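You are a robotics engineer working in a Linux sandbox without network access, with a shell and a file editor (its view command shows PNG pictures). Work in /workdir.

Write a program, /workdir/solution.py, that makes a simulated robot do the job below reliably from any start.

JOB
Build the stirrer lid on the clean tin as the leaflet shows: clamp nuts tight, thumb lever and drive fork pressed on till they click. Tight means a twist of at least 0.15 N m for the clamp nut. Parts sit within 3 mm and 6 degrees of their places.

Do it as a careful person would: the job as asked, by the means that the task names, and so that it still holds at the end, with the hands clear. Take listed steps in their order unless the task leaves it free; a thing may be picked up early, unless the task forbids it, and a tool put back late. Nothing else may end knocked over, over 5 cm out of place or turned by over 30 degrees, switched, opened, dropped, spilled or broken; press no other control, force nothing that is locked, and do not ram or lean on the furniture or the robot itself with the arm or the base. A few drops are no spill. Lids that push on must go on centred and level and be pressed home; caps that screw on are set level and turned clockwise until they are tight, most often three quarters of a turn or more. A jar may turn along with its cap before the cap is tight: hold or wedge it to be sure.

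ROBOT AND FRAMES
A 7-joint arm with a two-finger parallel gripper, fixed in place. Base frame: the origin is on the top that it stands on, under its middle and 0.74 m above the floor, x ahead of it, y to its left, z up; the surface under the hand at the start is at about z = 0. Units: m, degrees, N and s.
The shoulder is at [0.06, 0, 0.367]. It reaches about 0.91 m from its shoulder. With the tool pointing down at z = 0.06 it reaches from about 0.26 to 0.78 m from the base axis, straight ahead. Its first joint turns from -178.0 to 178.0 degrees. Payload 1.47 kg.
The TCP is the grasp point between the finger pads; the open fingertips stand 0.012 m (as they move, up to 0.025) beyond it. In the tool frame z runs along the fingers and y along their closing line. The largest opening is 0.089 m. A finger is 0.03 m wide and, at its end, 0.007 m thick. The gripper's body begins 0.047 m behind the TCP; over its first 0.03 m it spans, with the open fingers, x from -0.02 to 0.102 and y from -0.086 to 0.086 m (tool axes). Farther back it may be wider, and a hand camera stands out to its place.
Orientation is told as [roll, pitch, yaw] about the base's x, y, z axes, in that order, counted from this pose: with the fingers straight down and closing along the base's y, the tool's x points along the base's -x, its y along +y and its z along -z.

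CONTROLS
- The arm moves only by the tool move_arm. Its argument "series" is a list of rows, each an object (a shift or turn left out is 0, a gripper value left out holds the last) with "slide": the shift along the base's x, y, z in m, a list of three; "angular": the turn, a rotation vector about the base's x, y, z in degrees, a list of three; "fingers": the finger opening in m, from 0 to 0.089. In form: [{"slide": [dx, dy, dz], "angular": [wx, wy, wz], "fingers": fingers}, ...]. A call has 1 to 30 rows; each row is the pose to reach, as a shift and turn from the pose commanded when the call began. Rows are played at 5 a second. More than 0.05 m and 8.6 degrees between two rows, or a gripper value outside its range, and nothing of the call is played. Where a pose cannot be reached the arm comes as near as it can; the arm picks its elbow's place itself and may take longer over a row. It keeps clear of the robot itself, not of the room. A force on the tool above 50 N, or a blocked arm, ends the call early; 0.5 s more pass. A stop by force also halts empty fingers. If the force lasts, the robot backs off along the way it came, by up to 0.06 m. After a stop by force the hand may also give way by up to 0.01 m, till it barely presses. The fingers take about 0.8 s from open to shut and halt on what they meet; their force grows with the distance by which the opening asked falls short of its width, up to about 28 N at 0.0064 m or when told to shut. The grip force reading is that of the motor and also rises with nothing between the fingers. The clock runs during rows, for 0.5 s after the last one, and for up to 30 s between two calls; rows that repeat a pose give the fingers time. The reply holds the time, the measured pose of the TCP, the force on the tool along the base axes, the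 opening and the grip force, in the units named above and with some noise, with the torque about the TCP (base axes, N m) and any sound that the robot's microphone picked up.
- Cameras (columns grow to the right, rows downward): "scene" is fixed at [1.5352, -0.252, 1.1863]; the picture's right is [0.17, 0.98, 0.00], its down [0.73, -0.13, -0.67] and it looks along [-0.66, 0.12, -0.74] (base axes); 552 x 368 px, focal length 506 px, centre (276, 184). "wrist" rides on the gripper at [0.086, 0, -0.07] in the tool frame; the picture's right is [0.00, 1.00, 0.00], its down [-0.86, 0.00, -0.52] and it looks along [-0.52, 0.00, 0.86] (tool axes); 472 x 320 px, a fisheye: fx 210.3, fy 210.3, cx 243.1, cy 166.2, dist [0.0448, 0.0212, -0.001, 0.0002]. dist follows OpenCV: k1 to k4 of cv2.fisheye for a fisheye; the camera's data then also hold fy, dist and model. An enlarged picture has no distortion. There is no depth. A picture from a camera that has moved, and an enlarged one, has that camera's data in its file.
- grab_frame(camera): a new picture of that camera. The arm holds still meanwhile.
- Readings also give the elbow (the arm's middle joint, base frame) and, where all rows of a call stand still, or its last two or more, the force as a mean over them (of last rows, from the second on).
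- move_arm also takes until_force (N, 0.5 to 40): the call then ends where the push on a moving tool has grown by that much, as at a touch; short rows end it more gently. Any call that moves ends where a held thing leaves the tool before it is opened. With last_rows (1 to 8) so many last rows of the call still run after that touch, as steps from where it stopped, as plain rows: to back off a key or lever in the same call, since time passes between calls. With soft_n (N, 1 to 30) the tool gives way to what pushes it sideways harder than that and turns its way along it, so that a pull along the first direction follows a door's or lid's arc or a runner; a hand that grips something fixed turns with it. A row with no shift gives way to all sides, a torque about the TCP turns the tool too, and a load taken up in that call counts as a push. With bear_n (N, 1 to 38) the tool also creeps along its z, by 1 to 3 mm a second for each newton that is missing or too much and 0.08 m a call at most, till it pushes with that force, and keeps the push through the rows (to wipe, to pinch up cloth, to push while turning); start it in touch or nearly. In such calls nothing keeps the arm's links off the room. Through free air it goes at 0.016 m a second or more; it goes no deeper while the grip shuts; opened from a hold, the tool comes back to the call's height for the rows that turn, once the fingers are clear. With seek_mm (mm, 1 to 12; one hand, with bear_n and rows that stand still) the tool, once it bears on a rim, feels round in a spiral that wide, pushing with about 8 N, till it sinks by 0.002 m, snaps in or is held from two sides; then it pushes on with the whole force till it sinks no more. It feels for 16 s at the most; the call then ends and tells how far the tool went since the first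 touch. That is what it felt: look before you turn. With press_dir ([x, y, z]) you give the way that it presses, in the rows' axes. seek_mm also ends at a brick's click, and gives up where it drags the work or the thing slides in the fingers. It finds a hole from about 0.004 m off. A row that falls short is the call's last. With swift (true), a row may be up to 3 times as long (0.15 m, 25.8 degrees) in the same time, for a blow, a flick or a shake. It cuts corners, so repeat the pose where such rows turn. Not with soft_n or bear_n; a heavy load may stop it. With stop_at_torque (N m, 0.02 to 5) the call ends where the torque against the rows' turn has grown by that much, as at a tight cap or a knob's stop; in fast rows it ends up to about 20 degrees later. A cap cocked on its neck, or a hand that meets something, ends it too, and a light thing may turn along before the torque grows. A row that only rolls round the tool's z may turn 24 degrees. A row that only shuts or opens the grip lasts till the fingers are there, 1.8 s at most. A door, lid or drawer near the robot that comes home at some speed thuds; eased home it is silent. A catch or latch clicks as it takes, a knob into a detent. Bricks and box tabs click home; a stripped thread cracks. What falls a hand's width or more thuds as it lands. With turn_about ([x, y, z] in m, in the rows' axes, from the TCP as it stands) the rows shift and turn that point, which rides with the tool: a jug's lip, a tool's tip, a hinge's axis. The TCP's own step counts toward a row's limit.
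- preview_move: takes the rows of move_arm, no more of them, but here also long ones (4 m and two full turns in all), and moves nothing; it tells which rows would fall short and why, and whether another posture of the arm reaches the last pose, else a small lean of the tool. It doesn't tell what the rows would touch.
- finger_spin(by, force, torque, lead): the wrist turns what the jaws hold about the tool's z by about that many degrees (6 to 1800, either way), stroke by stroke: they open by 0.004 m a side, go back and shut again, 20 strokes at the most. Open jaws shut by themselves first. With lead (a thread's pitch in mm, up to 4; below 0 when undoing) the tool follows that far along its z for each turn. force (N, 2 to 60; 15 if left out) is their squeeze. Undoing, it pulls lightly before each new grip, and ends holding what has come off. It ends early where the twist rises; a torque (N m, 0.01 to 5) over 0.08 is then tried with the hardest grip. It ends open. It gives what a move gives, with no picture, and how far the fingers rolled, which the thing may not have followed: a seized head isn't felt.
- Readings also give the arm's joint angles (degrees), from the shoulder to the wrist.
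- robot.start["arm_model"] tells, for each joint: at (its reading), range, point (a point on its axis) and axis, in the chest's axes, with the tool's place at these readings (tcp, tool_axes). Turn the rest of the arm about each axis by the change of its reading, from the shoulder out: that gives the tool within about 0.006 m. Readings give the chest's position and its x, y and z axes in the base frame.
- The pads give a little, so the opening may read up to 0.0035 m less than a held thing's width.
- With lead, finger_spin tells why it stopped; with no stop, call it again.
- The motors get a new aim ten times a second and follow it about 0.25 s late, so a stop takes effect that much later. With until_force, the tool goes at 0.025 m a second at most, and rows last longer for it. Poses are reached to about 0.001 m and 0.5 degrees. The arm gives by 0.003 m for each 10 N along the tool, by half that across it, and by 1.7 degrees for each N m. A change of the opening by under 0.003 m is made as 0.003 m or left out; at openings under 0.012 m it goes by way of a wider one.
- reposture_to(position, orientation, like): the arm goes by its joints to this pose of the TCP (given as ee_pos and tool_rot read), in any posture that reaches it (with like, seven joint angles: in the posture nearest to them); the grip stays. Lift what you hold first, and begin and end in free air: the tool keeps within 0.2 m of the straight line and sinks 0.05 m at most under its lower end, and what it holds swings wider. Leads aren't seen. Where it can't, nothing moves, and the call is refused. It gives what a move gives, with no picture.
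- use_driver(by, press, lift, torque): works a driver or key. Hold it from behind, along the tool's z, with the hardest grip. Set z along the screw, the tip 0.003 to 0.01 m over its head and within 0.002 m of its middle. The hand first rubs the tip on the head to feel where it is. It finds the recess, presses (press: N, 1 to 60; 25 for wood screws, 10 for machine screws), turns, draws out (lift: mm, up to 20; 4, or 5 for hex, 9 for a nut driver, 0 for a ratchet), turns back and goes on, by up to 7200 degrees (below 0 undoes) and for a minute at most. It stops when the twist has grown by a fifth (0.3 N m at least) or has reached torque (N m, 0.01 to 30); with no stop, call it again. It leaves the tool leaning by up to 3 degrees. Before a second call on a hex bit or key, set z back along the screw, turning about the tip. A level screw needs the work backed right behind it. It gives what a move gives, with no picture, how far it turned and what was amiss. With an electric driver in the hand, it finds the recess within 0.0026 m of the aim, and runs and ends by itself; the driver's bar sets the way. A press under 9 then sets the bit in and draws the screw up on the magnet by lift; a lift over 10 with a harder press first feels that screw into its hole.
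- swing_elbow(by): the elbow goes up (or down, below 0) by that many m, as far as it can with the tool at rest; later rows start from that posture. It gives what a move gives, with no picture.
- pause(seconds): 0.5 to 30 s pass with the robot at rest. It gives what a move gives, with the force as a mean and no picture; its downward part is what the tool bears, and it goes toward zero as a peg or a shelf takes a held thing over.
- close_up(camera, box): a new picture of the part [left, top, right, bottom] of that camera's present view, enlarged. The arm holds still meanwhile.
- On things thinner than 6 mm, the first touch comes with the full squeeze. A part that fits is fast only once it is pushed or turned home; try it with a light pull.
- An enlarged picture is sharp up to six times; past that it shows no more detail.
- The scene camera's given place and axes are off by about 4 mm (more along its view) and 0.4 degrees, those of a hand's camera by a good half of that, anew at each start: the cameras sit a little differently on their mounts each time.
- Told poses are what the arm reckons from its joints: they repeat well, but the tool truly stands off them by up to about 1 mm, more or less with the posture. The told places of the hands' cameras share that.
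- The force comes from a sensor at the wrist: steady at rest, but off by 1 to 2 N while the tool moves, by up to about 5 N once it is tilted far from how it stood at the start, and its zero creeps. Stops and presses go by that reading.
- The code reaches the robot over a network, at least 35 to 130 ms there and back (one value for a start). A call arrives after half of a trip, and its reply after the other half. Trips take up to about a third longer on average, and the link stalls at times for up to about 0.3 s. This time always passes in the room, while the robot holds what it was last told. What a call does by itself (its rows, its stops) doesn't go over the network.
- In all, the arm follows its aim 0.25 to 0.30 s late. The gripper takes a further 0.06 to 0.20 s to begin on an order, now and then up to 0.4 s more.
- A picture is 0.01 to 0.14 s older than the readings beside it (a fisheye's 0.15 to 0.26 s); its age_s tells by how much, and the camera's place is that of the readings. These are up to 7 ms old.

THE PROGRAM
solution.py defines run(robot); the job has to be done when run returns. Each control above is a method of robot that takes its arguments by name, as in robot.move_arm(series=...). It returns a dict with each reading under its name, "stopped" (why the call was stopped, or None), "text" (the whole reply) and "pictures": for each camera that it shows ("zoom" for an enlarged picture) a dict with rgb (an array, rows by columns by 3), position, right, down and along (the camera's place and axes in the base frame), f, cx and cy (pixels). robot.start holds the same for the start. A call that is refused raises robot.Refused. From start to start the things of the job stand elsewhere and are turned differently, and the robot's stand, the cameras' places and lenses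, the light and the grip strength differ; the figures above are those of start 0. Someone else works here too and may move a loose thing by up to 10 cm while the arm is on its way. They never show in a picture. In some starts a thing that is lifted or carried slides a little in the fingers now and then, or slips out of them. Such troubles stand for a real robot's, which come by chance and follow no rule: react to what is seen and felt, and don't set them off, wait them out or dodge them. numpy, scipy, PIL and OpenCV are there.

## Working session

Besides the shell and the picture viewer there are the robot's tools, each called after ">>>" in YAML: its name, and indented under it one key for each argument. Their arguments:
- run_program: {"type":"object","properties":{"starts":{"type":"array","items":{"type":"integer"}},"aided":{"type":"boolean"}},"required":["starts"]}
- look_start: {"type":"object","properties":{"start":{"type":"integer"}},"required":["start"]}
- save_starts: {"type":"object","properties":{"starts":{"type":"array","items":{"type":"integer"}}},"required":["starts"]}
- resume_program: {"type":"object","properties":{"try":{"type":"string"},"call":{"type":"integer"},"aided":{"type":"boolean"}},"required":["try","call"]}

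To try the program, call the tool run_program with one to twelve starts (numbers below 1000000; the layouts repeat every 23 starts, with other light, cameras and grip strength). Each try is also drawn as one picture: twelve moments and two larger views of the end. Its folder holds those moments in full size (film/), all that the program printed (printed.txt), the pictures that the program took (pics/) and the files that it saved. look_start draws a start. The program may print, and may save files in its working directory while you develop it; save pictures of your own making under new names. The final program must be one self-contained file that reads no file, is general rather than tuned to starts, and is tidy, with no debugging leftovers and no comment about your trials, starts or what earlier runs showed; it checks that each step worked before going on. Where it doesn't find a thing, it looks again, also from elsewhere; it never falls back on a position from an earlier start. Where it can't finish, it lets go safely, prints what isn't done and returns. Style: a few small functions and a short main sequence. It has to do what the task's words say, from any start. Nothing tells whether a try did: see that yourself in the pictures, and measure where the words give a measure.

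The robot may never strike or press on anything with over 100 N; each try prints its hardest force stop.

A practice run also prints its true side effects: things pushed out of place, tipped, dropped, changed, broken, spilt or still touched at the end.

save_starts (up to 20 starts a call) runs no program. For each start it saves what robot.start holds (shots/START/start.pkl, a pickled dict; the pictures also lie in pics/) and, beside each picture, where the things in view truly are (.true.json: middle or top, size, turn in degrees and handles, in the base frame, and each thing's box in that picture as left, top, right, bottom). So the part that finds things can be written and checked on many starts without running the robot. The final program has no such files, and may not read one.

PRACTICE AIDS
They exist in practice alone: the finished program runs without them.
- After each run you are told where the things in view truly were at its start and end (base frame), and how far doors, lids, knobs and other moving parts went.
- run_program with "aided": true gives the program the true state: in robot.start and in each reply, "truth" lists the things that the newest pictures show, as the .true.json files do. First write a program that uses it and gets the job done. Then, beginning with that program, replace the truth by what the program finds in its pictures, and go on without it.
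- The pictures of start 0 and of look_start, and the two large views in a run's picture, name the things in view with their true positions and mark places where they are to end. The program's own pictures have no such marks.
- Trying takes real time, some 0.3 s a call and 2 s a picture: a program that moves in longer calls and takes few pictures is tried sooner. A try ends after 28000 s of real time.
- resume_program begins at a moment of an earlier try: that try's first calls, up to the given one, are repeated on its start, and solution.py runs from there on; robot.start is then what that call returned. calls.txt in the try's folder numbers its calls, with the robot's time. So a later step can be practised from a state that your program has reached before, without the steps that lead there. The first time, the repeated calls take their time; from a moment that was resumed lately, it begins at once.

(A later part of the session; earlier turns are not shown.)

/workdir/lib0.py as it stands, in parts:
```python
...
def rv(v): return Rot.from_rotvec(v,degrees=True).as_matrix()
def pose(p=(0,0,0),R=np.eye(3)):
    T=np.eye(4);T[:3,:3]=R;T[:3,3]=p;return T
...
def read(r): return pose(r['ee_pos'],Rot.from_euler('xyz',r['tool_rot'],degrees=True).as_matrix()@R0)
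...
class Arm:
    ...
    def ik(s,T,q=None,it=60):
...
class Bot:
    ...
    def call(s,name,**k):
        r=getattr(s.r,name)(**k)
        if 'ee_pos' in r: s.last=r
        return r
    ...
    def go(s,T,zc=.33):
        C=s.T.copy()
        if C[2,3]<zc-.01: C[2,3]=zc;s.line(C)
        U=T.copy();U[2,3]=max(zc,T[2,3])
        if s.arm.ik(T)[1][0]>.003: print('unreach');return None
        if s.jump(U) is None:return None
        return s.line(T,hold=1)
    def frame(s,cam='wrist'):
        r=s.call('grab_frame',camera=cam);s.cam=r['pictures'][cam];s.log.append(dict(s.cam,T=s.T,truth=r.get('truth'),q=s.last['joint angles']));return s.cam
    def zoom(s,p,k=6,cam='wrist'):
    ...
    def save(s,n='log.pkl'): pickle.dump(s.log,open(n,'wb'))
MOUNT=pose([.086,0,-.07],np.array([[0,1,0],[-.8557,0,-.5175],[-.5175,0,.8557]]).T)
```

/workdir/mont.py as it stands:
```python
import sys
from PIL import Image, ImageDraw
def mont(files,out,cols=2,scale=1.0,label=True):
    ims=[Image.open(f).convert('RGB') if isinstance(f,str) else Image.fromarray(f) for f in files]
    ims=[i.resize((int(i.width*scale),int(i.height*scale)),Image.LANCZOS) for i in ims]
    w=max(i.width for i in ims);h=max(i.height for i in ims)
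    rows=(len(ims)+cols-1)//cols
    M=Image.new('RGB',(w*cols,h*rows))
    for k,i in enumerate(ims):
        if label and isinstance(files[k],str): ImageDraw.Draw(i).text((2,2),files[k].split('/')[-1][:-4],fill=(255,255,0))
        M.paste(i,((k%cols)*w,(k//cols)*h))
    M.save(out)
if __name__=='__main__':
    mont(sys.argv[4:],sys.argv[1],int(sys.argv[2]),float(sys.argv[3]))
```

View /workdir/tmp/a.png

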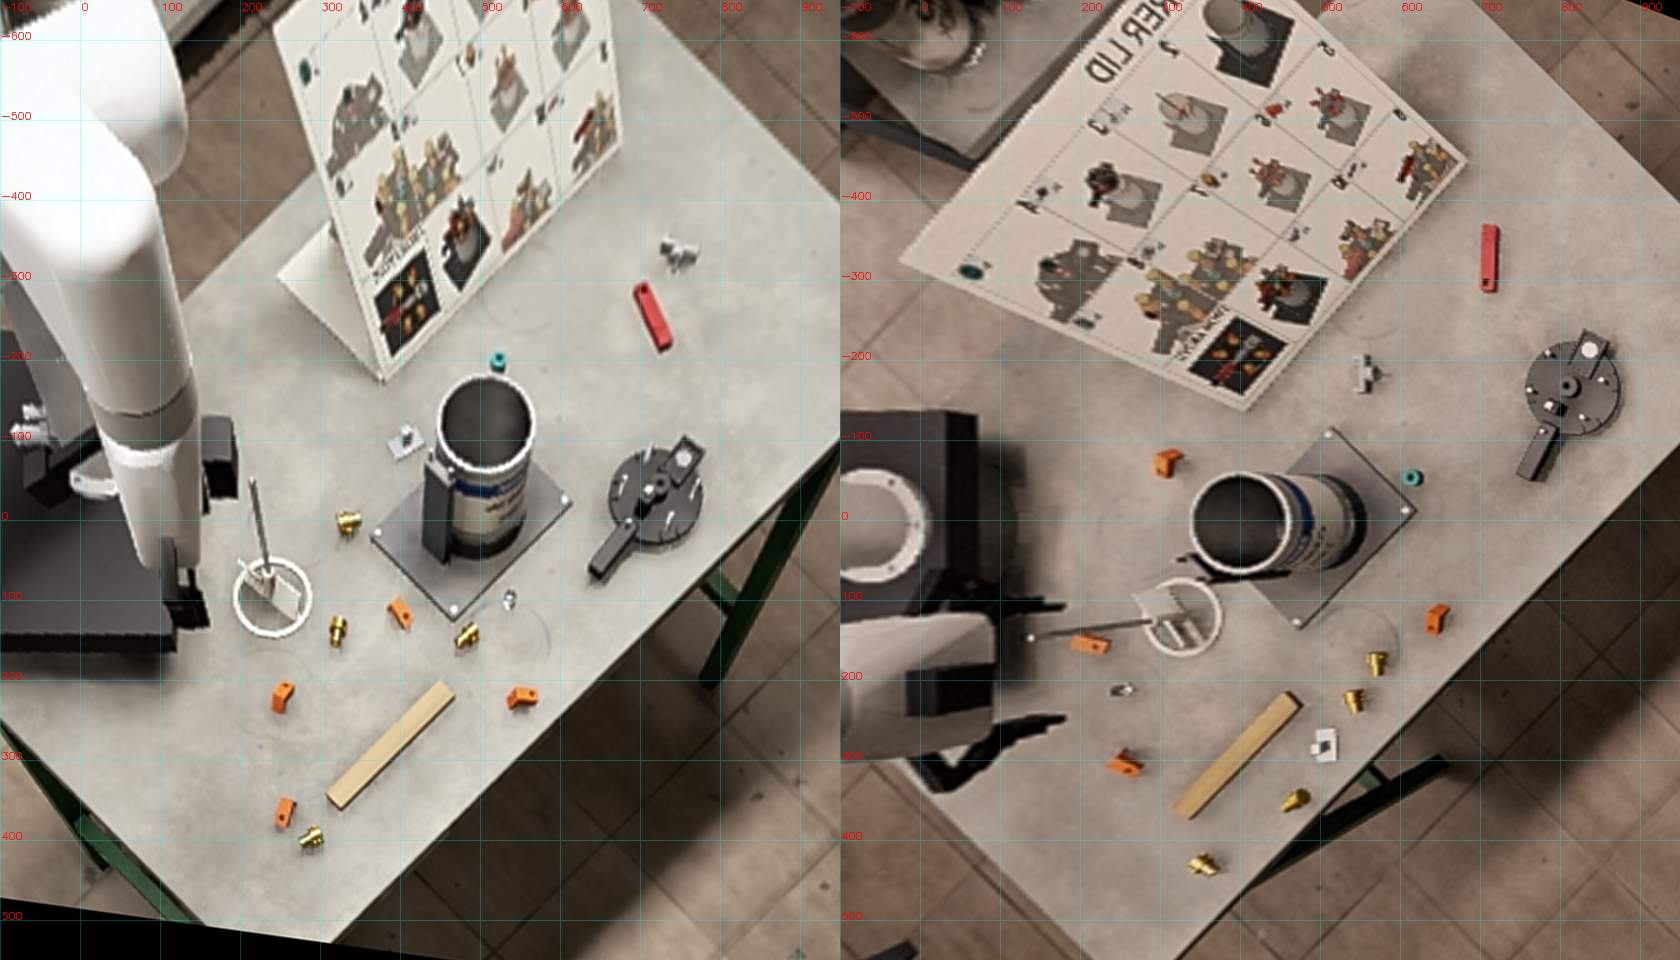

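```bash
cd /workdir; cat >> lib0.py <<'EOF'
def boxpts(lo,hi,s=10):
    g=[np.linspace(a,b,int(np.ceil((b-a)/s))+1) for a,b in zip(lo,hi)]
    return np.stack(np.meshgrid(*g),-1).reshape(-1,3)/1000
HAND=np.vstack([boxpts([-16,44,-30],[16,58,13]),boxpts([-16,-58,-30],[16,-44,13]),boxpts([-10,-86,-80],[10,86,-35]),boxpts([-30,-52,-150],[36,52,-47],15),boxpts([-55,-25,-118],[-33,25,-80]),boxpts([75,-14,-98],[110,14,-62]),boxpts([-45,-45,-290],[45,45,-150],20)])
def look_pose(p,az,el,d,off=0):
    a=rv([0,0,az])@np.array([np.sin(np.radians(el)),0,-np.cos(np.radians(el))]);r=rv([0,0,az])@np.array([0,1.,0])
    R=np.array([r,np.cross(a,r),a]).T@rv([off,0,0])
    return pose(p-d*a,R)@np.linalg.inv(MOUNT)
EOF
cat > solution.py <<'EOF'
import sys,os,time
sys.path.insert(0,'/workdir')
from lib0 import *
def run(robot):
    b=Bot(robot);tr=robot.start['truth']
    one=robot.start['ee_pos'][0]<.3
    tin=np.array([.497,-.003]) if one else np.array([.499,.003])
    A,B=(np.array([.378,-.175]),np.array([.675,-.468])) if one else (np.array([.405,-.137]),np.array([.685,-.452]))
    u=(B-A)/np.linalg.norm(B-A);n=np.array([-u[1],u[0]])
    def clear(T):
        P=HAND@T[:3,:3].T+T[:3,3];z=P[:,2];d=[z.min()-.004]
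        d.append(np.maximum(np.linalg.norm(P[:,:2]-tin,axis=1)-.095,z-.16).min())
        d.append(np.maximum(np.maximum(P[:,0]-.15,abs(P[:,1])-.15),z-.12).min())
        d.append((np.linalg.norm(P[:,:2]-[.06,0],axis=1)-.1).min())
        s=(P[:,:2]-A)@u;t=(P[:,:2]-A)@n
        d.append(np.max([-s-.01,s-.43,t*.94+z*.34,-t-.2,z-.27],0).min())
        for t in tr:
            r=np.hypot(*t['size'][:2])/2;h=t['foot_top_z'][1];q=np.linalg.norm(P[:,:2]-t['centre'][:2],axis=1)
            if 'paddle' in t['name']: d.append(min(np.maximum(q-.05,z-.06).min(),np.maximum(q-.01,z-.19).min()))
            else: d.append(np.maximum(q-r,z-h).min())
        return min(d)
    def near(name,p): return min([t for t in tr if name in t['name']],key=lambda t:np.linalg.norm(np.array(t['centre'][:2])-p))
    def views(name,p,yaw,lst,aims):
        for az,el in lst:
            ok=False
            for d in np.arange(.13,.3,.015):
                for off in [0,10,-10]:
                    T=look_pose(p,yaw+az,el,d,off);U=T.copy();U[2,3]+=.1;U2=T.copy();U2[2,3]+=.05
                    if min(clear(T),clear(U),clear(U2))>.012 and b.arm.ik(T)[1][0]<.002:
                        U[2,3]=max(T[2,3],.3)
                        if b.arm.ik(U)[1][0]<.002: ok=True;break
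                if ok:break
            print(name,az,el,round(d,3),ok)
            if not ok:continue
            try: b.go(T,.3)
            except robot.Refused as e: print(e);continue
            b.call('pause',seconds=.5)
            for a,k in aims:
                b.zoom(p+a,k);b.log[-1].update(name=name,az=az,el=el)
    Z=np.zeros(3)
    std=[(0,0),(90,0),(0,40),(180,40),(90,40),(270,40),(0,65),(180,65),(90,65),(270,65)]
    if one:
        t=near('lid',[0,0]);p=np.array(t['centre']);R=rv([0,0,t['yaw']])
        views('lid',p,t['yaw'],std,[(Z,1.2),(R@[-.03,0,0],2.2),(R@[.05,0,0],2.2)])
        for nm,q in [('rim clamp',[.55,.23]),('nut',[.29,.41]),('thumb',[0,0])]:
            t=near(nm,q);views(nm,np.array(t['centre']),t['yaw'],std,[(Z,2.5 if nm=='thumb' else 5)])
        views('tin',np.r_[tin,.13],135,std,[(Z,1.2),(np.array([-.05,.05,0]),3)])
    else:
        for nm in ['slide','spring','fork','seal']:
            t=near(nm,[0,0]);views(nm,np.array(t['centre']),t['yaw'],std if nm in('slide','fork') else std[::2],[(Z,4.5 if nm in('slide','fork') else 6)])
        t=near('paddle',[0,0]);p=np.array(t['centre'])
        views('paddle',p+[0,0,.08],t['yaw'],std[::2],[(Z,6),(np.array([0,0,-.15]),3)])
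    b.save()
EOF
```

```text
(no output)
```

>>> run_program:
  starts: [1,6]
  aided: true

```text
start 1: the program ran to its end; ended at 356 s after 226 calls; force stops 0; side effects: none; picture: runs/005_start1/film.png
truly, at the start (base frame, m): stirrer paddle middle [0.242, 0.106, 0.092], turned 38.0 degrees; stirrer lid middle [0.7, 0.004, 0.027], turned 128.0 degrees; shaft seal middle [0.521, -0.186, 0.007], turned -35.0 degrees; rim clamp middle [0.553, 0.232, 0.007], turned 169.0 degrees; rim clamp middle [0.259, 0.373, 0.007], turned -69.0 degrees; rim clamp middle [0.255, 0.23, 0.007], turned 116.0 degrees; rim clamp middle [0.4, 0.126, 0.007], turned -130.0 degrees; pouring slide middle [0.407, -0.089, 0.012], turned -30.0 degrees; lever spring middle [0.537, 0.109, 0.009], turned -141.0 degrees; clamp nut middle [0.323, 0.153, 0.011], turned 103.0 degrees; clamp nut middle [0.337, 0.016, 0.011], turned -19.0 degrees; clamp nut middle [0.291, 0.408, 0.011], turned 152.0 degrees; clamp nut middle [0.483, 0.157, 0.011], turned 142.0 degrees; thumb lever middle [0.713, -0.244, 0.006], turned 65.0 degrees; drive fork middle [0.744, -0.323, 0.008], turned 19.0 degrees; clamp rest middle [0.389, 0.29, 0.006], turned 135.0 degrees
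truly, at the end (base frame, m): stirrer paddle middle [0.242, 0.106, 0.092], turned 38.0 degrees; stirrer lid middle [0.7, 0.004, 0.027], turned 128.0 degrees; shaft seal middle [0.521, -0.186, 0.007], turned -35.0 degrees; rim clamp middle [0.553, 0.232, 0.007], turned 169.0 degrees; rim clamp middle [0.259, 0.373, 0.007], turned -69.0 degrees; rim clamp middle [0.255, 0.23, 0.007], turned 116.0 degrees; rim clamp middle [0.4, 0.126, 0.007], turned -130.0 degrees; pouring slide middle [0.407, -0.089, 0.012], turned -30.0 degrees; lever spring middle [0.537, 0.109, 0.009], turned -141.0 degrees; clamp nut middle [0.323, 0.153, 0.011], turned 103.0 degrees; clamp nut middle [0.337, 0.016, 0.011], turned -19.0 degrees; clamp nut middle [0.258, 0.47, 0.011], turned -161.0 degrees; clamp nut middle [0.483, 0.157, 0.011], turned 142.0 degrees; thumb lever middle [0.713, -0.244, 0.006], turned 65.0 degrees; drive fork middle [0.744, -0.323, 0.008], turned 19.0 degrees; clamp rest middle [0.389, 0.29, 0.006], turned 135.0 degrees
lid 0 0 0.28 True
lid 90 0 0.28 True
lid 0 40 0.265 True
lid 180 40 0.295 True
lid 90 40 0.295 False
lid 270 40 0.295 True
lid 0 65 0.295 False
lid 180 65 0.28 True
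lid 90 65 0.295 False
lid 270 65 0.295 False
rim clamp 0 0 0.145 True
rim clamp 90 0 0.22 True
rim clamp 0 40 0.13 True
rim clamp 180 40 0.13 True
rim clamp 90 40 0.13 True
rim clamp 270 40 0.13 True
rim clamp 0 65 0.13 True
rim clamp 180 65 0.13 True
rim clamp 90 65 0.13 True
rim clamp 270 65 0.295 False
nut 0 0 0.13 True
nut 90 0 0.13 True
nut 0 40 0.13 True
nut 180 40 0.13 True
nut 90 40 0.13 True
nut 270 40 0.295 False
nut 0 65 0.13 True
nut 180 65 0.13 True
nut 90 65 0.13 True
nut 270 65 0.13 True
thumb 0 0 0.295 False
thumb 90 0 0.13 True
thumb 0 40 0.13 True
thumb 180 40 0.13 True
thumb 90 40 0.145 True
thumb 270 40 0.13 True
thumb 0 65 0.13 True
thumb 180 65 0.295 False
thumb 90 65 0.295 False
thumb 270 65 0.13 True
tin 0 0 0.16 True
tin 90 0 0.16 True
tin 0 40 0.13 True
tin 180 40 0.13 True
tin 90 40 0.13 True
tin 270 40 0.13 True
tin 0 65 0.13 True
tin 180 65 0.13 True
tin 90 65 0.13 True
tin 270 65 0.13 True

start 6: the program ran to its end; ended at 250 s after 159 calls; force stops 0; side effects: none; picture: runs/005_start6/film.png
truly, at the start (base frame, m): stirrer paddle middle [0.32, 0.116, 0.092], turned -124.0 degrees; stirrer lid middle [0.801, -0.139, 0.027], turned 118.0 degrees; shaft seal middle [0.612, -0.055, 0.007], turned -126.0 degrees; rim clamp middle [0.308, -0.075, 0.007], turned -60.0 degrees; rim clamp middle [0.641, 0.122, 0.007], turned -69.0 degrees; rim clamp middle [0.21, 0.147, 0.007], turned -158.0 degrees; rim clamp middle [0.251, 0.298, 0.007], turned -134.0 degrees; pouring slide middle [0.498, 0.278, 0.012], turned -93.0 degrees; lever spring middle [0.247, 0.207, 0.009], turned 108.0 degrees; clamp nut middle [0.539, 0.222, 0.011], turned 79.0 degrees; clamp nut middle [0.568, 0.176, 0.011], turned 89.0 degrees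; clamp nut middle [0.462, 0.347, 0.011], turned 146.0 degrees; clamp nut middle [0.351, 0.426, 0.011], turned 35.0 degrees; thumb lever middle [0.71, -0.326, 0.006], turned -87.0 degrees; drive fork middle [0.555, -0.184, 0.008], turned -90.0 degrees; clamp rest middle [0.389, 0.29, 0.006], turned 135.0 degrees
truly, at the end (base frame, m): stirrer paddle middle [0.32, 0.116, 0.092], turned -124.0 degrees; stirrer lid middle [0.801, -0.139, 0.027], turned 118.0 degrees; shaft seal middle [0.612, -0.055, 0.007], turned -126.0 degrees; rim clamp middle [0.308, -0.075, 0.007], turned -60.0 degrees; rim clamp middle [0.641, 0.122, 0.007], turned -69.0 degrees; rim clamp middle [0.21, 0.147, 0.007], turned -158.0 degrees; rim clamp middle [0.251, 0.298, 0.007], turned -134.0 degrees; pouring slide middle [0.507, 0.231, 0.012], turned -93.0 degrees; lever spring middle [0.247, 0.207, 0.009], turned 108.0 degrees; clamp nut middle [0.539, 0.222, 0.011], turned 79.0 degrees; clamp nut middle [0.568, 0.176, 0.011], turned 89.0 degrees; clamp nut middle [0.462, 0.347, 0.011], turned 146.0 degrees; clamp nut middle [0.351, 0.426, 0.011], turned 35.0 degrees; thumb lever middle [0.71, -0.326, 0.006], turned -87.0 degrees; drive fork middle [0.555, -0.184, 0.008], turned -90.0 degrees; clamp rest middle [0.389, 0.29, 0.006], turned 135.0 degrees
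slide 0 0 0.145 True
slide 90 0 0.145 True
slide 0 40 0.13 True
slide 180 40 0.13 True
slide 90 40 0.13 True
slide 270 40 0.13 True
slide 0 65 0.13 True
slide 180 65 0.13 True
slide 90 65 0.13 True
slide 270 65 0.13 True
spring 0 0 0.145 True
spring 0 40 0.13 True
spring 90 40 0.13 True
spring 0 65 0.295 True
spring 90 65 0.19 True
fork 0 0 0.19 True
fork 90 0 0.13 True
fork 0 40 0.235 True
fork 180 40 0.13 True
fork 90 40 0.13 True
fork 270 40 0.13 True
fork 0 65 0.295 False
fork 180 65 0.295 False
fork 90 65 0.295 False
fork 270 65 0.19 True
seal 0 0 0.28 True
seal 0 40 0.265 True
seal 90 40 0.295 True
seal 0 65 0.22 True
seal 90 65 0.295 False
paddle 0 0 0.175 True
paddle 0 40 0.13 True
paddle 90 40 0.13 True
paddle 0 65 0.13 True
paddle 90 65 0.13 True
```

```bash
cd /workdir; cp runs/005_start1/log.pkl tmp/s1.pkl; cp runs/005_start6/log.pkl tmp/s6.pkl; python3 - <<'EOF'
from dev import *
L=pickle.load(open('tmp/s1.pkl','rb'));M=pickle.load(open('tmp/s6.pkl','rb'))
print([(i,c['name'],c['az'],c['el']) for i,c in enumerate(L) if i==0 or c['name']!=L[i-1]['name']],len(L))
print([(i,c['name'],c['az'],c['el']) for i,c in enumerate(M) if i==0 or c['name']!=M[i-1]['name']],len(M))
mont([c['rgb'] for c in L if c['name']=='lid'][0::3]+[c['rgb'] for c in L if c['name']=='tin'][0:12:2],'tmp/a.png',4)
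mont([c['rgb'] for c in L if c['name']=='rim clamp'][::2]+[c['rgb'] for c in L if c['name']=='thumb'][:5]+[c['rgb'] for c in M if c['name']=='fork'][:5]+[c['rgb'] for c in M if c['name']=='spring'][:3]+[c['rgb'] for c in M if c['name']=='seal'][:2]+[c['rgb'] for c in M if c['name']=='paddle'][:],'tmp/b.png',6,.7)
EOF
```

```text
[(0, 'lid', 0, 0), (18, 'rim clamp', 0, 0), (27, 'nut', 0, 0), (36, 'thumb', 90, 0), (43, 'tin', 0, 0)] 63
[(0, 'slide', 0, 0), (10, 'spring', 0, 0), (15, 'fork', 0, 0), (22, 'seal', 0, 0), (26, 'paddle', 0, 0)] 36
```

View /workdir/tmp/a.png

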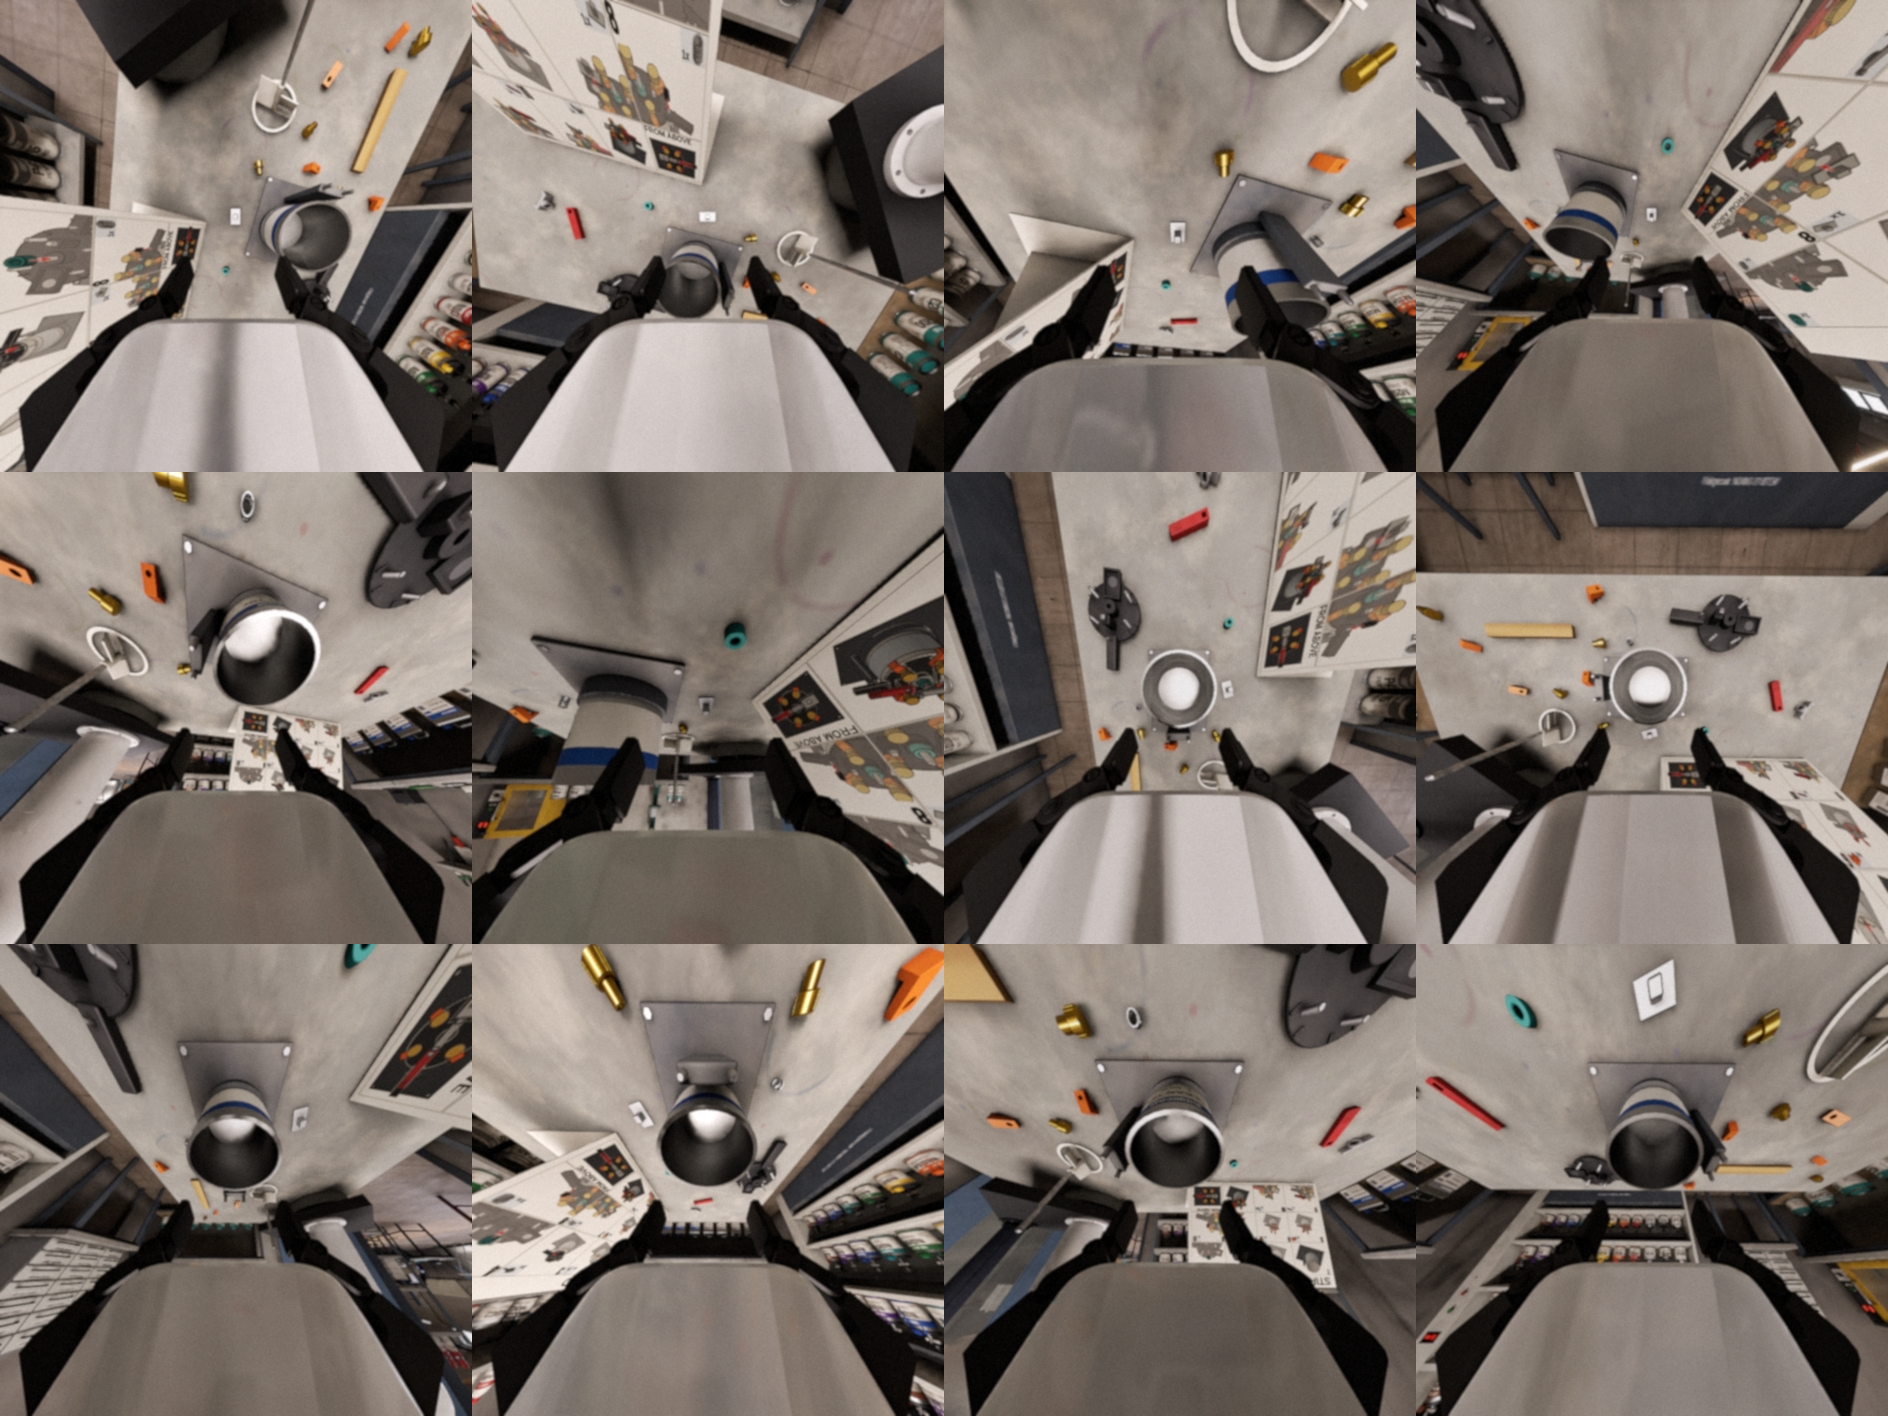

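View /workdir/tmp/b.png

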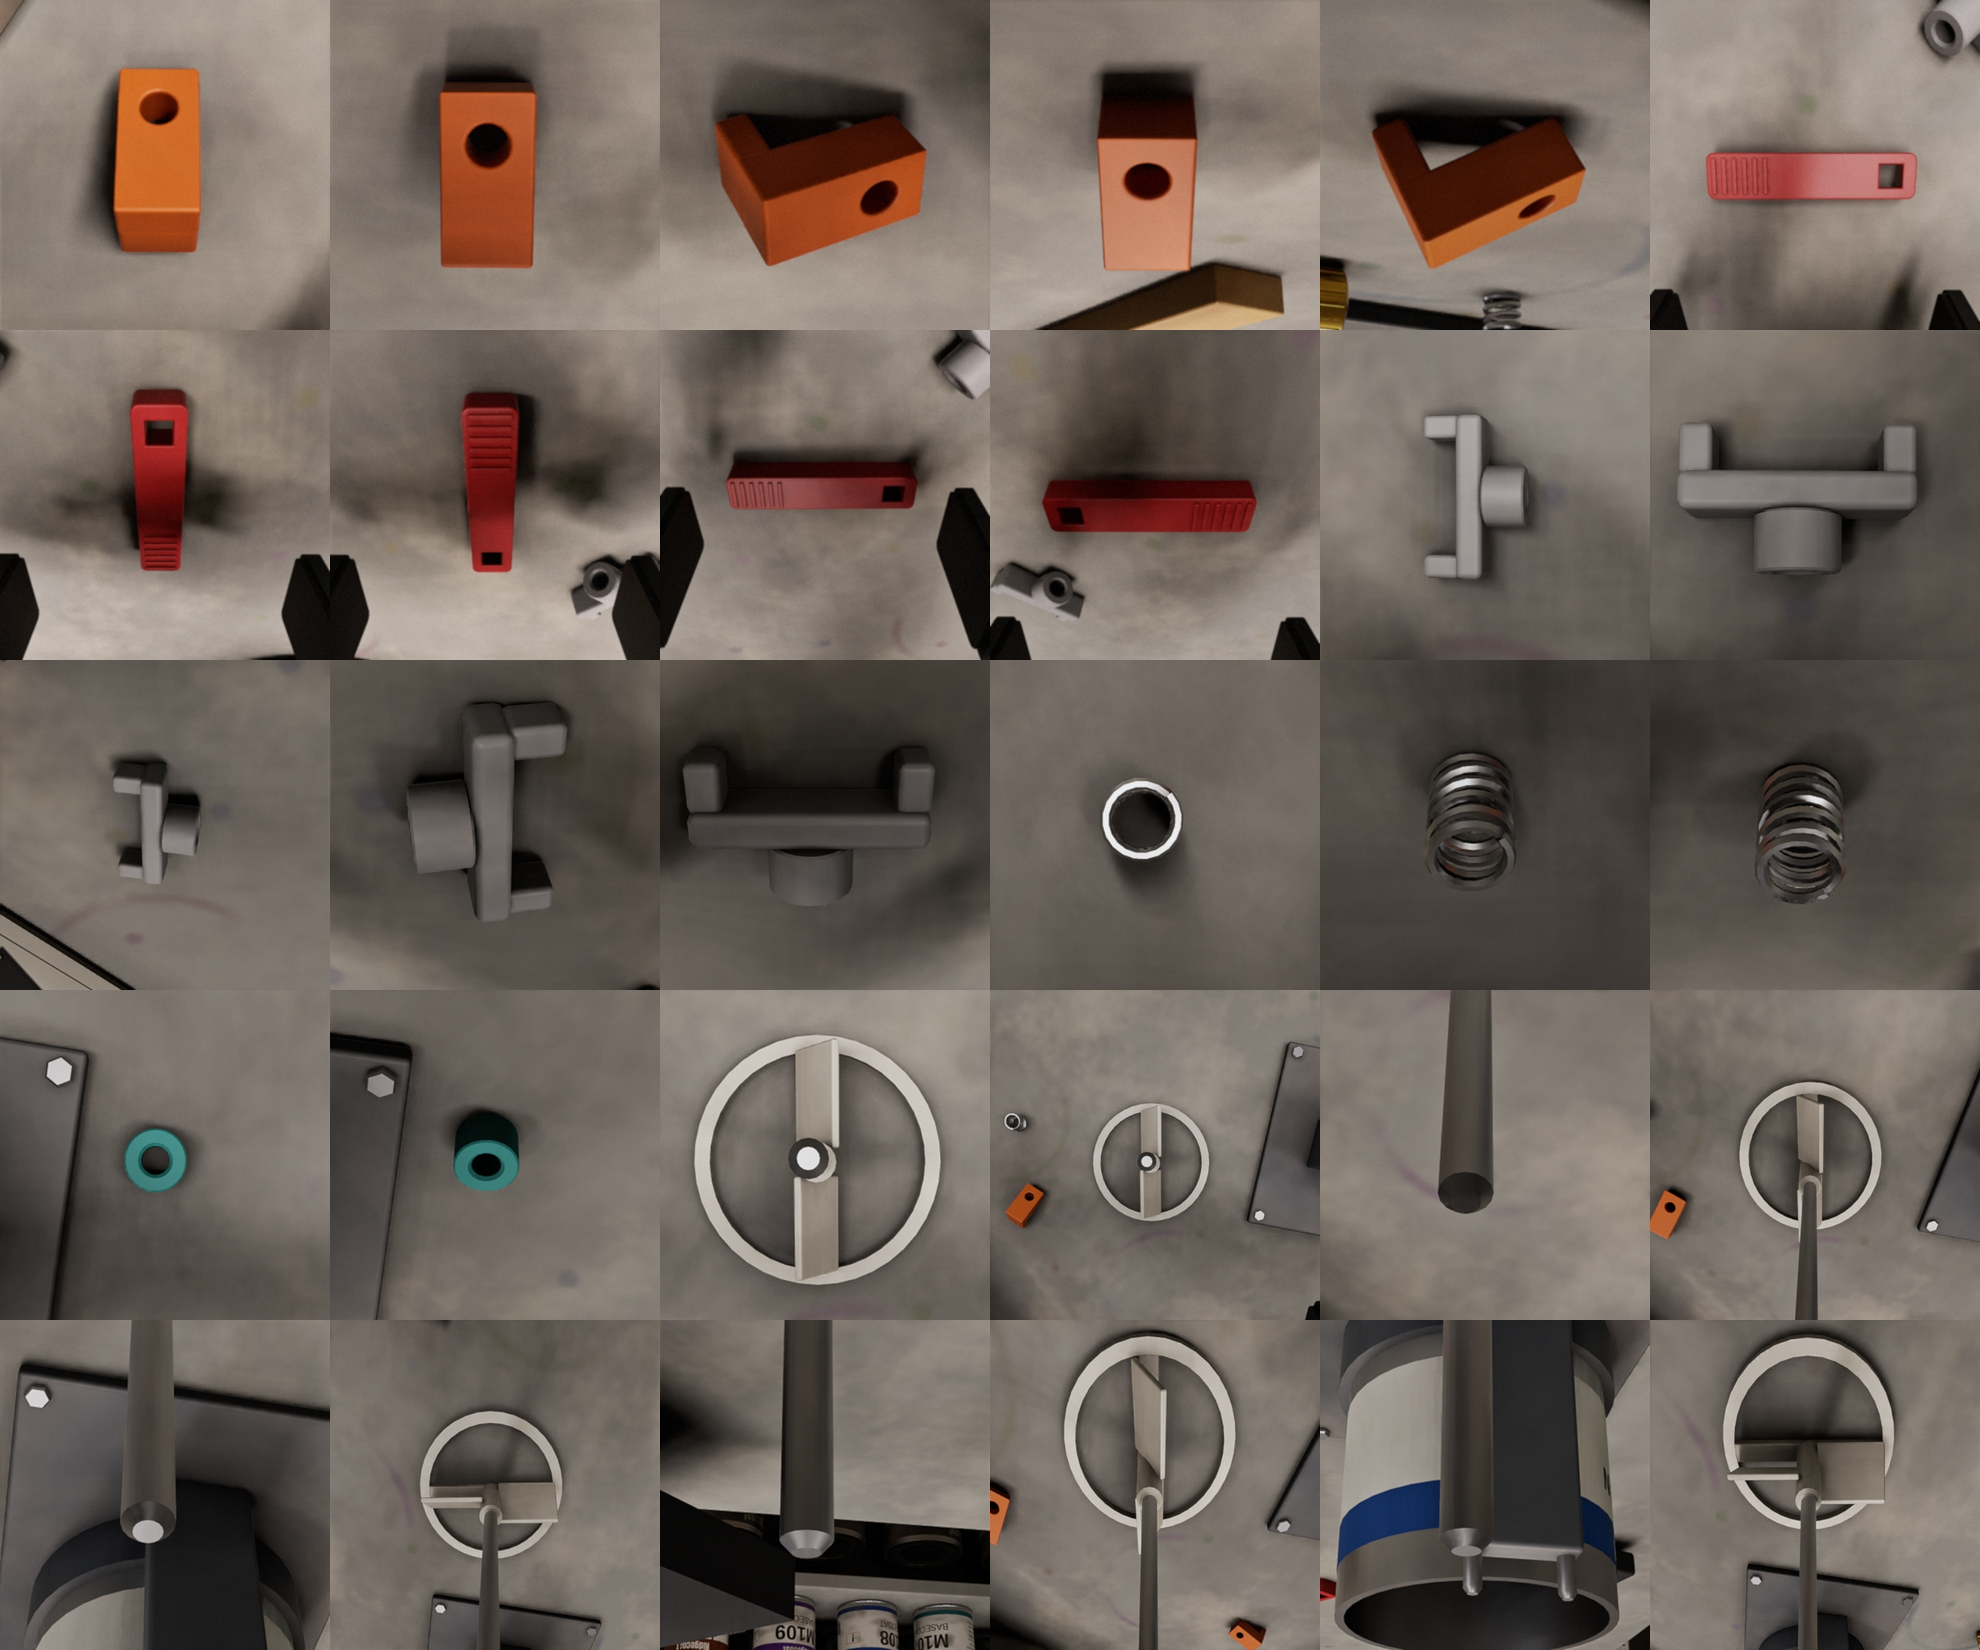

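```bash
cd /workdir; python3 - <<'EOF'
s=open('solution.py').read()
i=s.index("    if one:\n")
s=s[:i]+'''    if one:
        t=near('stirrer lid',[0,0]);p=np.array(t['centre']);R=rv([0,0,t['yaw']])
        views('lid',p,t['yaw'],std+[(135,60),(225,60),(315,60)],[(Z,1.8),(R@[-.055,0,0],3.3),(R@[0,0,0],3.3),(R@[.06,0,0],3.3)])
        views('tin',np.r_[tin,.13],135,[(0,0),(90,0),(0,30),(180,30),(90,30),(270,30),(180,70),(90,70)],[(np.array([0,0,-.03]),2),(np.array([-.05,.05,0]),5)])
    else:
        for nm,q in [('slide',[0,0]),('nut',[.35,.43])]:
            t=near(nm,q);b.go(look_pose(np.array(t['centre']),180,30,.2),.3);b.call('pause',seconds=3);b.frame();tr[:]=[x for x in tr if x is not t]+[min([x for x in b.log[-1]['truth'] if nm in x['name']],key=lambda x:np.linalg.norm(np.array(x['centre'])-t['centre']))];b.log.pop()
            t=tr[-1];print(t);views(nm,np.array(t['centre']),t['yaw'],std,[(Z,4.5 if nm in('slide','fork') else 6)])
    b.save()
'''
open('solution.py','w').write(s)
EOF
```

```text
(no output)
```

>>> run_program:
  starts: [1,6]
  aided: true

```text
start 1: the program ran to its end; ended at 141 s after 119 calls; force stops 0; side effects: none; picture: runs/006_start1/film.png
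truly, at the start (base frame, m): stirrer paddle middle [0.242, 0.106, 0.092], turned 38.0 degrees; stirrer lid middle [0.7, 0.004, 0.027], turned 128.0 degrees; shaft seal middle [0.521, -0.186, 0.007], turned -35.0 degrees; rim clamp middle [0.553, 0.232, 0.007], turned 169.0 degrees; rim clamp middle [0.259, 0.373, 0.007], turned -69.0 degrees; rim clamp middle [0.255, 0.23, 0.007], turned 116.0 degrees; rim clamp middle [0.4, 0.126, 0.007], turned -130.0 degrees; pouring slide middle [0.407, -0.089, 0.012], turned -30.0 degrees; lever spring middle [0.537, 0.109, 0.009], turned -141.0 degrees; clamp nut middle [0.323, 0.153, 0.011], turned 103.0 degrees; clamp nut middle [0.337, 0.016, 0.011], turned -19.0 degrees; clamp nut middle [0.291, 0.408, 0.011], turned 152.0 degrees; clamp nut middle [0.483, 0.157, 0.011], turned 142.0 degrees; thumb lever middle [0.713, -0.244, 0.006], turned 65.0 degrees; drive fork middle [0.744, -0.323, 0.008], turned 19.0 degrees; clamp rest middle [0.389, 0.29, 0.006], turned 135.0 degrees
truly, at the end (base frame, m): stirrer paddle middle [0.242, 0.106, 0.092], turned 38.0 degrees; stirrer lid middle [0.7, 0.004, 0.027], turned 128.0 degrees; shaft seal middle [0.521, -0.186, 0.007], turned -35.0 degrees; rim clamp middle [0.553, 0.232, 0.007], turned 169.0 degrees; rim clamp middle [0.259, 0.373, 0.007], turned -69.0 degrees; rim clamp middle [0.255, 0.23, 0.007], turned 116.0 degrees; rim clamp middle [0.4, 0.126, 0.007], turned -130.0 degrees; pouring slide middle [0.407, -0.089, 0.012], turned -30.0 degrees; lever spring middle [0.537, 0.109, 0.009], turned -141.0 degrees; clamp nut middle [0.323, 0.153, 0.011], turned 103.0 degrees; clamp nut middle [0.337, 0.016, 0.011], turned -19.0 degrees; clamp nut middle [0.291, 0.408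, 0.011], turned 152.0 degrees; clamp nut middle [0.483, 0.157, 0.011], turned 142.0 degrees; thumb lever middle [0.713, -0.244, 0.006], turned 65.0 degrees; drive fork middle [0.744, -0.323, 0.008], turned 19.0 degrees; clamp rest middle [0.389, 0.29, 0.006], turned 135.0 degrees
lid 0 0 0.22 True
lid 90 0 0.235 True
lid 0 40 0.13 True
lid 180 40 0.13 True
lid 90 40 0.13 True
lid 270 40 0.13 True
lid 0 65 0.295 False
lid 180 65 0.295 True
lid 90 65 0.295 False
lid 270 65 0.295 False
lid 135 60 0.13 True
lid 225 60 0.295 False
lid 315 60 0.13 True
tin 0 0 0.16 True
tin 90 0 0.16 True
tin 0 30 0.145 True
tin 180 30 0.145 True
tin 90 30 0.145 True
tin 270 30 0.145 True
tin 180 70 0.13 True
tin 90 70 0.13 True

start 6: the program ran to its end; ended at 201 s after 109 calls; force stops 0; side effects: none; picture: runs/006_start6/film.png
truly, at the start (base frame, m): stirrer paddle middle [0.32, 0.116, 0.092], turned -124.0 degrees; stirrer lid middle [0.801, -0.139, 0.027], turned 118.0 degrees; shaft seal middle [0.612, -0.055, 0.007], turned -126.0 degrees; rim clamp middle [0.308, -0.075, 0.007], turned -60.0 degrees; rim clamp middle [0.641, 0.122, 0.007], turned -69.0 degrees; rim clamp middle [0.21, 0.147, 0.007], turned -158.0 degrees; rim clamp middle [0.251, 0.298, 0.007], turned -134.0 degrees; pouring slide middle [0.498, 0.278, 0.012], turned -93.0 degrees; lever spring middle [0.247, 0.207, 0.009], turned 108.0 degrees; clamp nut middle [0.539, 0.222, 0.011], turned 79.0 degrees; clamp nut middle [0.568, 0.176, 0.011], turned 89.0 degrees; clamp nut middle [0.462, 0.347, 0.011], turned 146.0 degrees; clamp nut middle [0.351, 0.426, 0.011], turned 35.0 degrees; thumb lever middle [0.71, -0.326, 0.006], turned -87.0 degrees; drive fork middle [0.555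, -0.184, 0.008], turned -90.0 degrees; clamp rest middle [0.389, 0.29, 0.006], turned 135.0 degrees
truly, at the end (base frame, m): stirrer paddle middle [0.32, 0.116, 0.092], turned -124.0 degrees; stirrer lid middle [0.801, -0.139, 0.027], turned 118.0 degrees; shaft seal middle [0.612, -0.055, 0.007], turned -126.0 degrees; rim clamp middle [0.308, -0.075, 0.007], turned -60.0 degrees; rim clamp middle [0.641, 0.122, 0.007], turned -69.0 degrees; rim clamp middle [0.21, 0.147, 0.007], turned -158.0 degrees; rim clamp middle [0.251, 0.298, 0.007], turned -134.0 degrees; pouring slide middle [0.498, 0.278, 0.012], turned -93.0 degrees; lever spring middle [0.247, 0.207, 0.009], turned 108.0 degrees; clamp nut middle [0.539, 0.222, 0.011], turned 79.0 degrees; clamp nut middle [0.568, 0.176, 0.011], turned 89.0 degrees; clamp nut middle [0.462, 0.347, 0.011], turned 146.0 degrees; clamp nut middle [0.351, 0.426, 0.011], turned 35.0 degrees; thumb lever middle [0.71, -0.326, 0.006], turned -87.0 degrees; drive fork middle [0.555, -0.184, 0.008], turned -90.0 degrees; clamp rest middle [0.389, 0.29, 0.006], turned 135.0 degrees
{'name': 'pouring slide', 'centre': [0.498, 0.278, 0.012], 'size': [0.042, 0.025, 0.024], 'yaw': -93.0, 'tilt': 0, 'foot_top_z': [0.0, 0.024]}
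slide 0 0 0.145 True
slide 90 0 0.145 True
slide 0 40 0.13 True
slide 180 40 0.13 True
slide 90 40 0.13 True
slide 270 40 0.13 True
slide 0 65 0.13 True
slide 180 65 0.13 True
slide 90 65 0.13 True
slide 270 65 0.13 True
{'name': 'clamp nut', 'centre': [0.351, 0.426, 0.011], 'size': [0.022, 0.022, 0.028], 'yaw': 35.0, 'tilt': 90, 'foot_top_z': [0.0, 0.022]}
nut 0 0 0.13 True
nut 90 0 0.13 True
nut 0 40 0.13 True
nut 180 40 0.13 True
nut 90 40 0.13 True
nut 270 40 0.13 True
nut 0 65 0.13 True
nut 180 65 0.13 True
nut 90 65 0.13 True
nut 270 65 0.13 True
```

```bash
cd /workdir; cp runs/006_start1/log.pkl tmp/t1.pkl; cp runs/006_start6/log.pkl tmp/t6.pkl; python3 - <<'EOF'
from dev import *
L=pickle.load(open('tmp/t1.pkl','rb'));M=pickle.load(open('tmp/t6.pkl','rb'))
print([(i,c['name'],c['az'],c['el']) for i,c in enumerate(L) if i%4==0],len(L))
g=lambda c:(255*(c['rgb']/255.)**.6).astype(np.uint8)
mont([g(L[i]) for i in (2,1,3,8,12,16,20,26,28,30,32,34)],'tmp/a.png',4)
mont([c['rgb'] for c in M[::2]]+[L[i]['rgb'] for i in (36,37,42,43,44,48,49,51)],'tmp/b.png',6,.7)
EOF
```

```text
[(0, 'lid', 0, 0), (4, 'lid', 90, 0), (8, 'lid', 0, 40), (12, 'lid', 180, 40), (16, 'lid', 90, 40), (20, 'lid', 270, 40), (24, 'lid', 180, 65), (28, 'lid', 135, 60), (32, 'lid', 315, 60), (36, 'tin', 0, 0), (40, 'tin', 0, 30), (44, 'tin', 90, 30), (48, 'tin', 180, 70)] 52
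```

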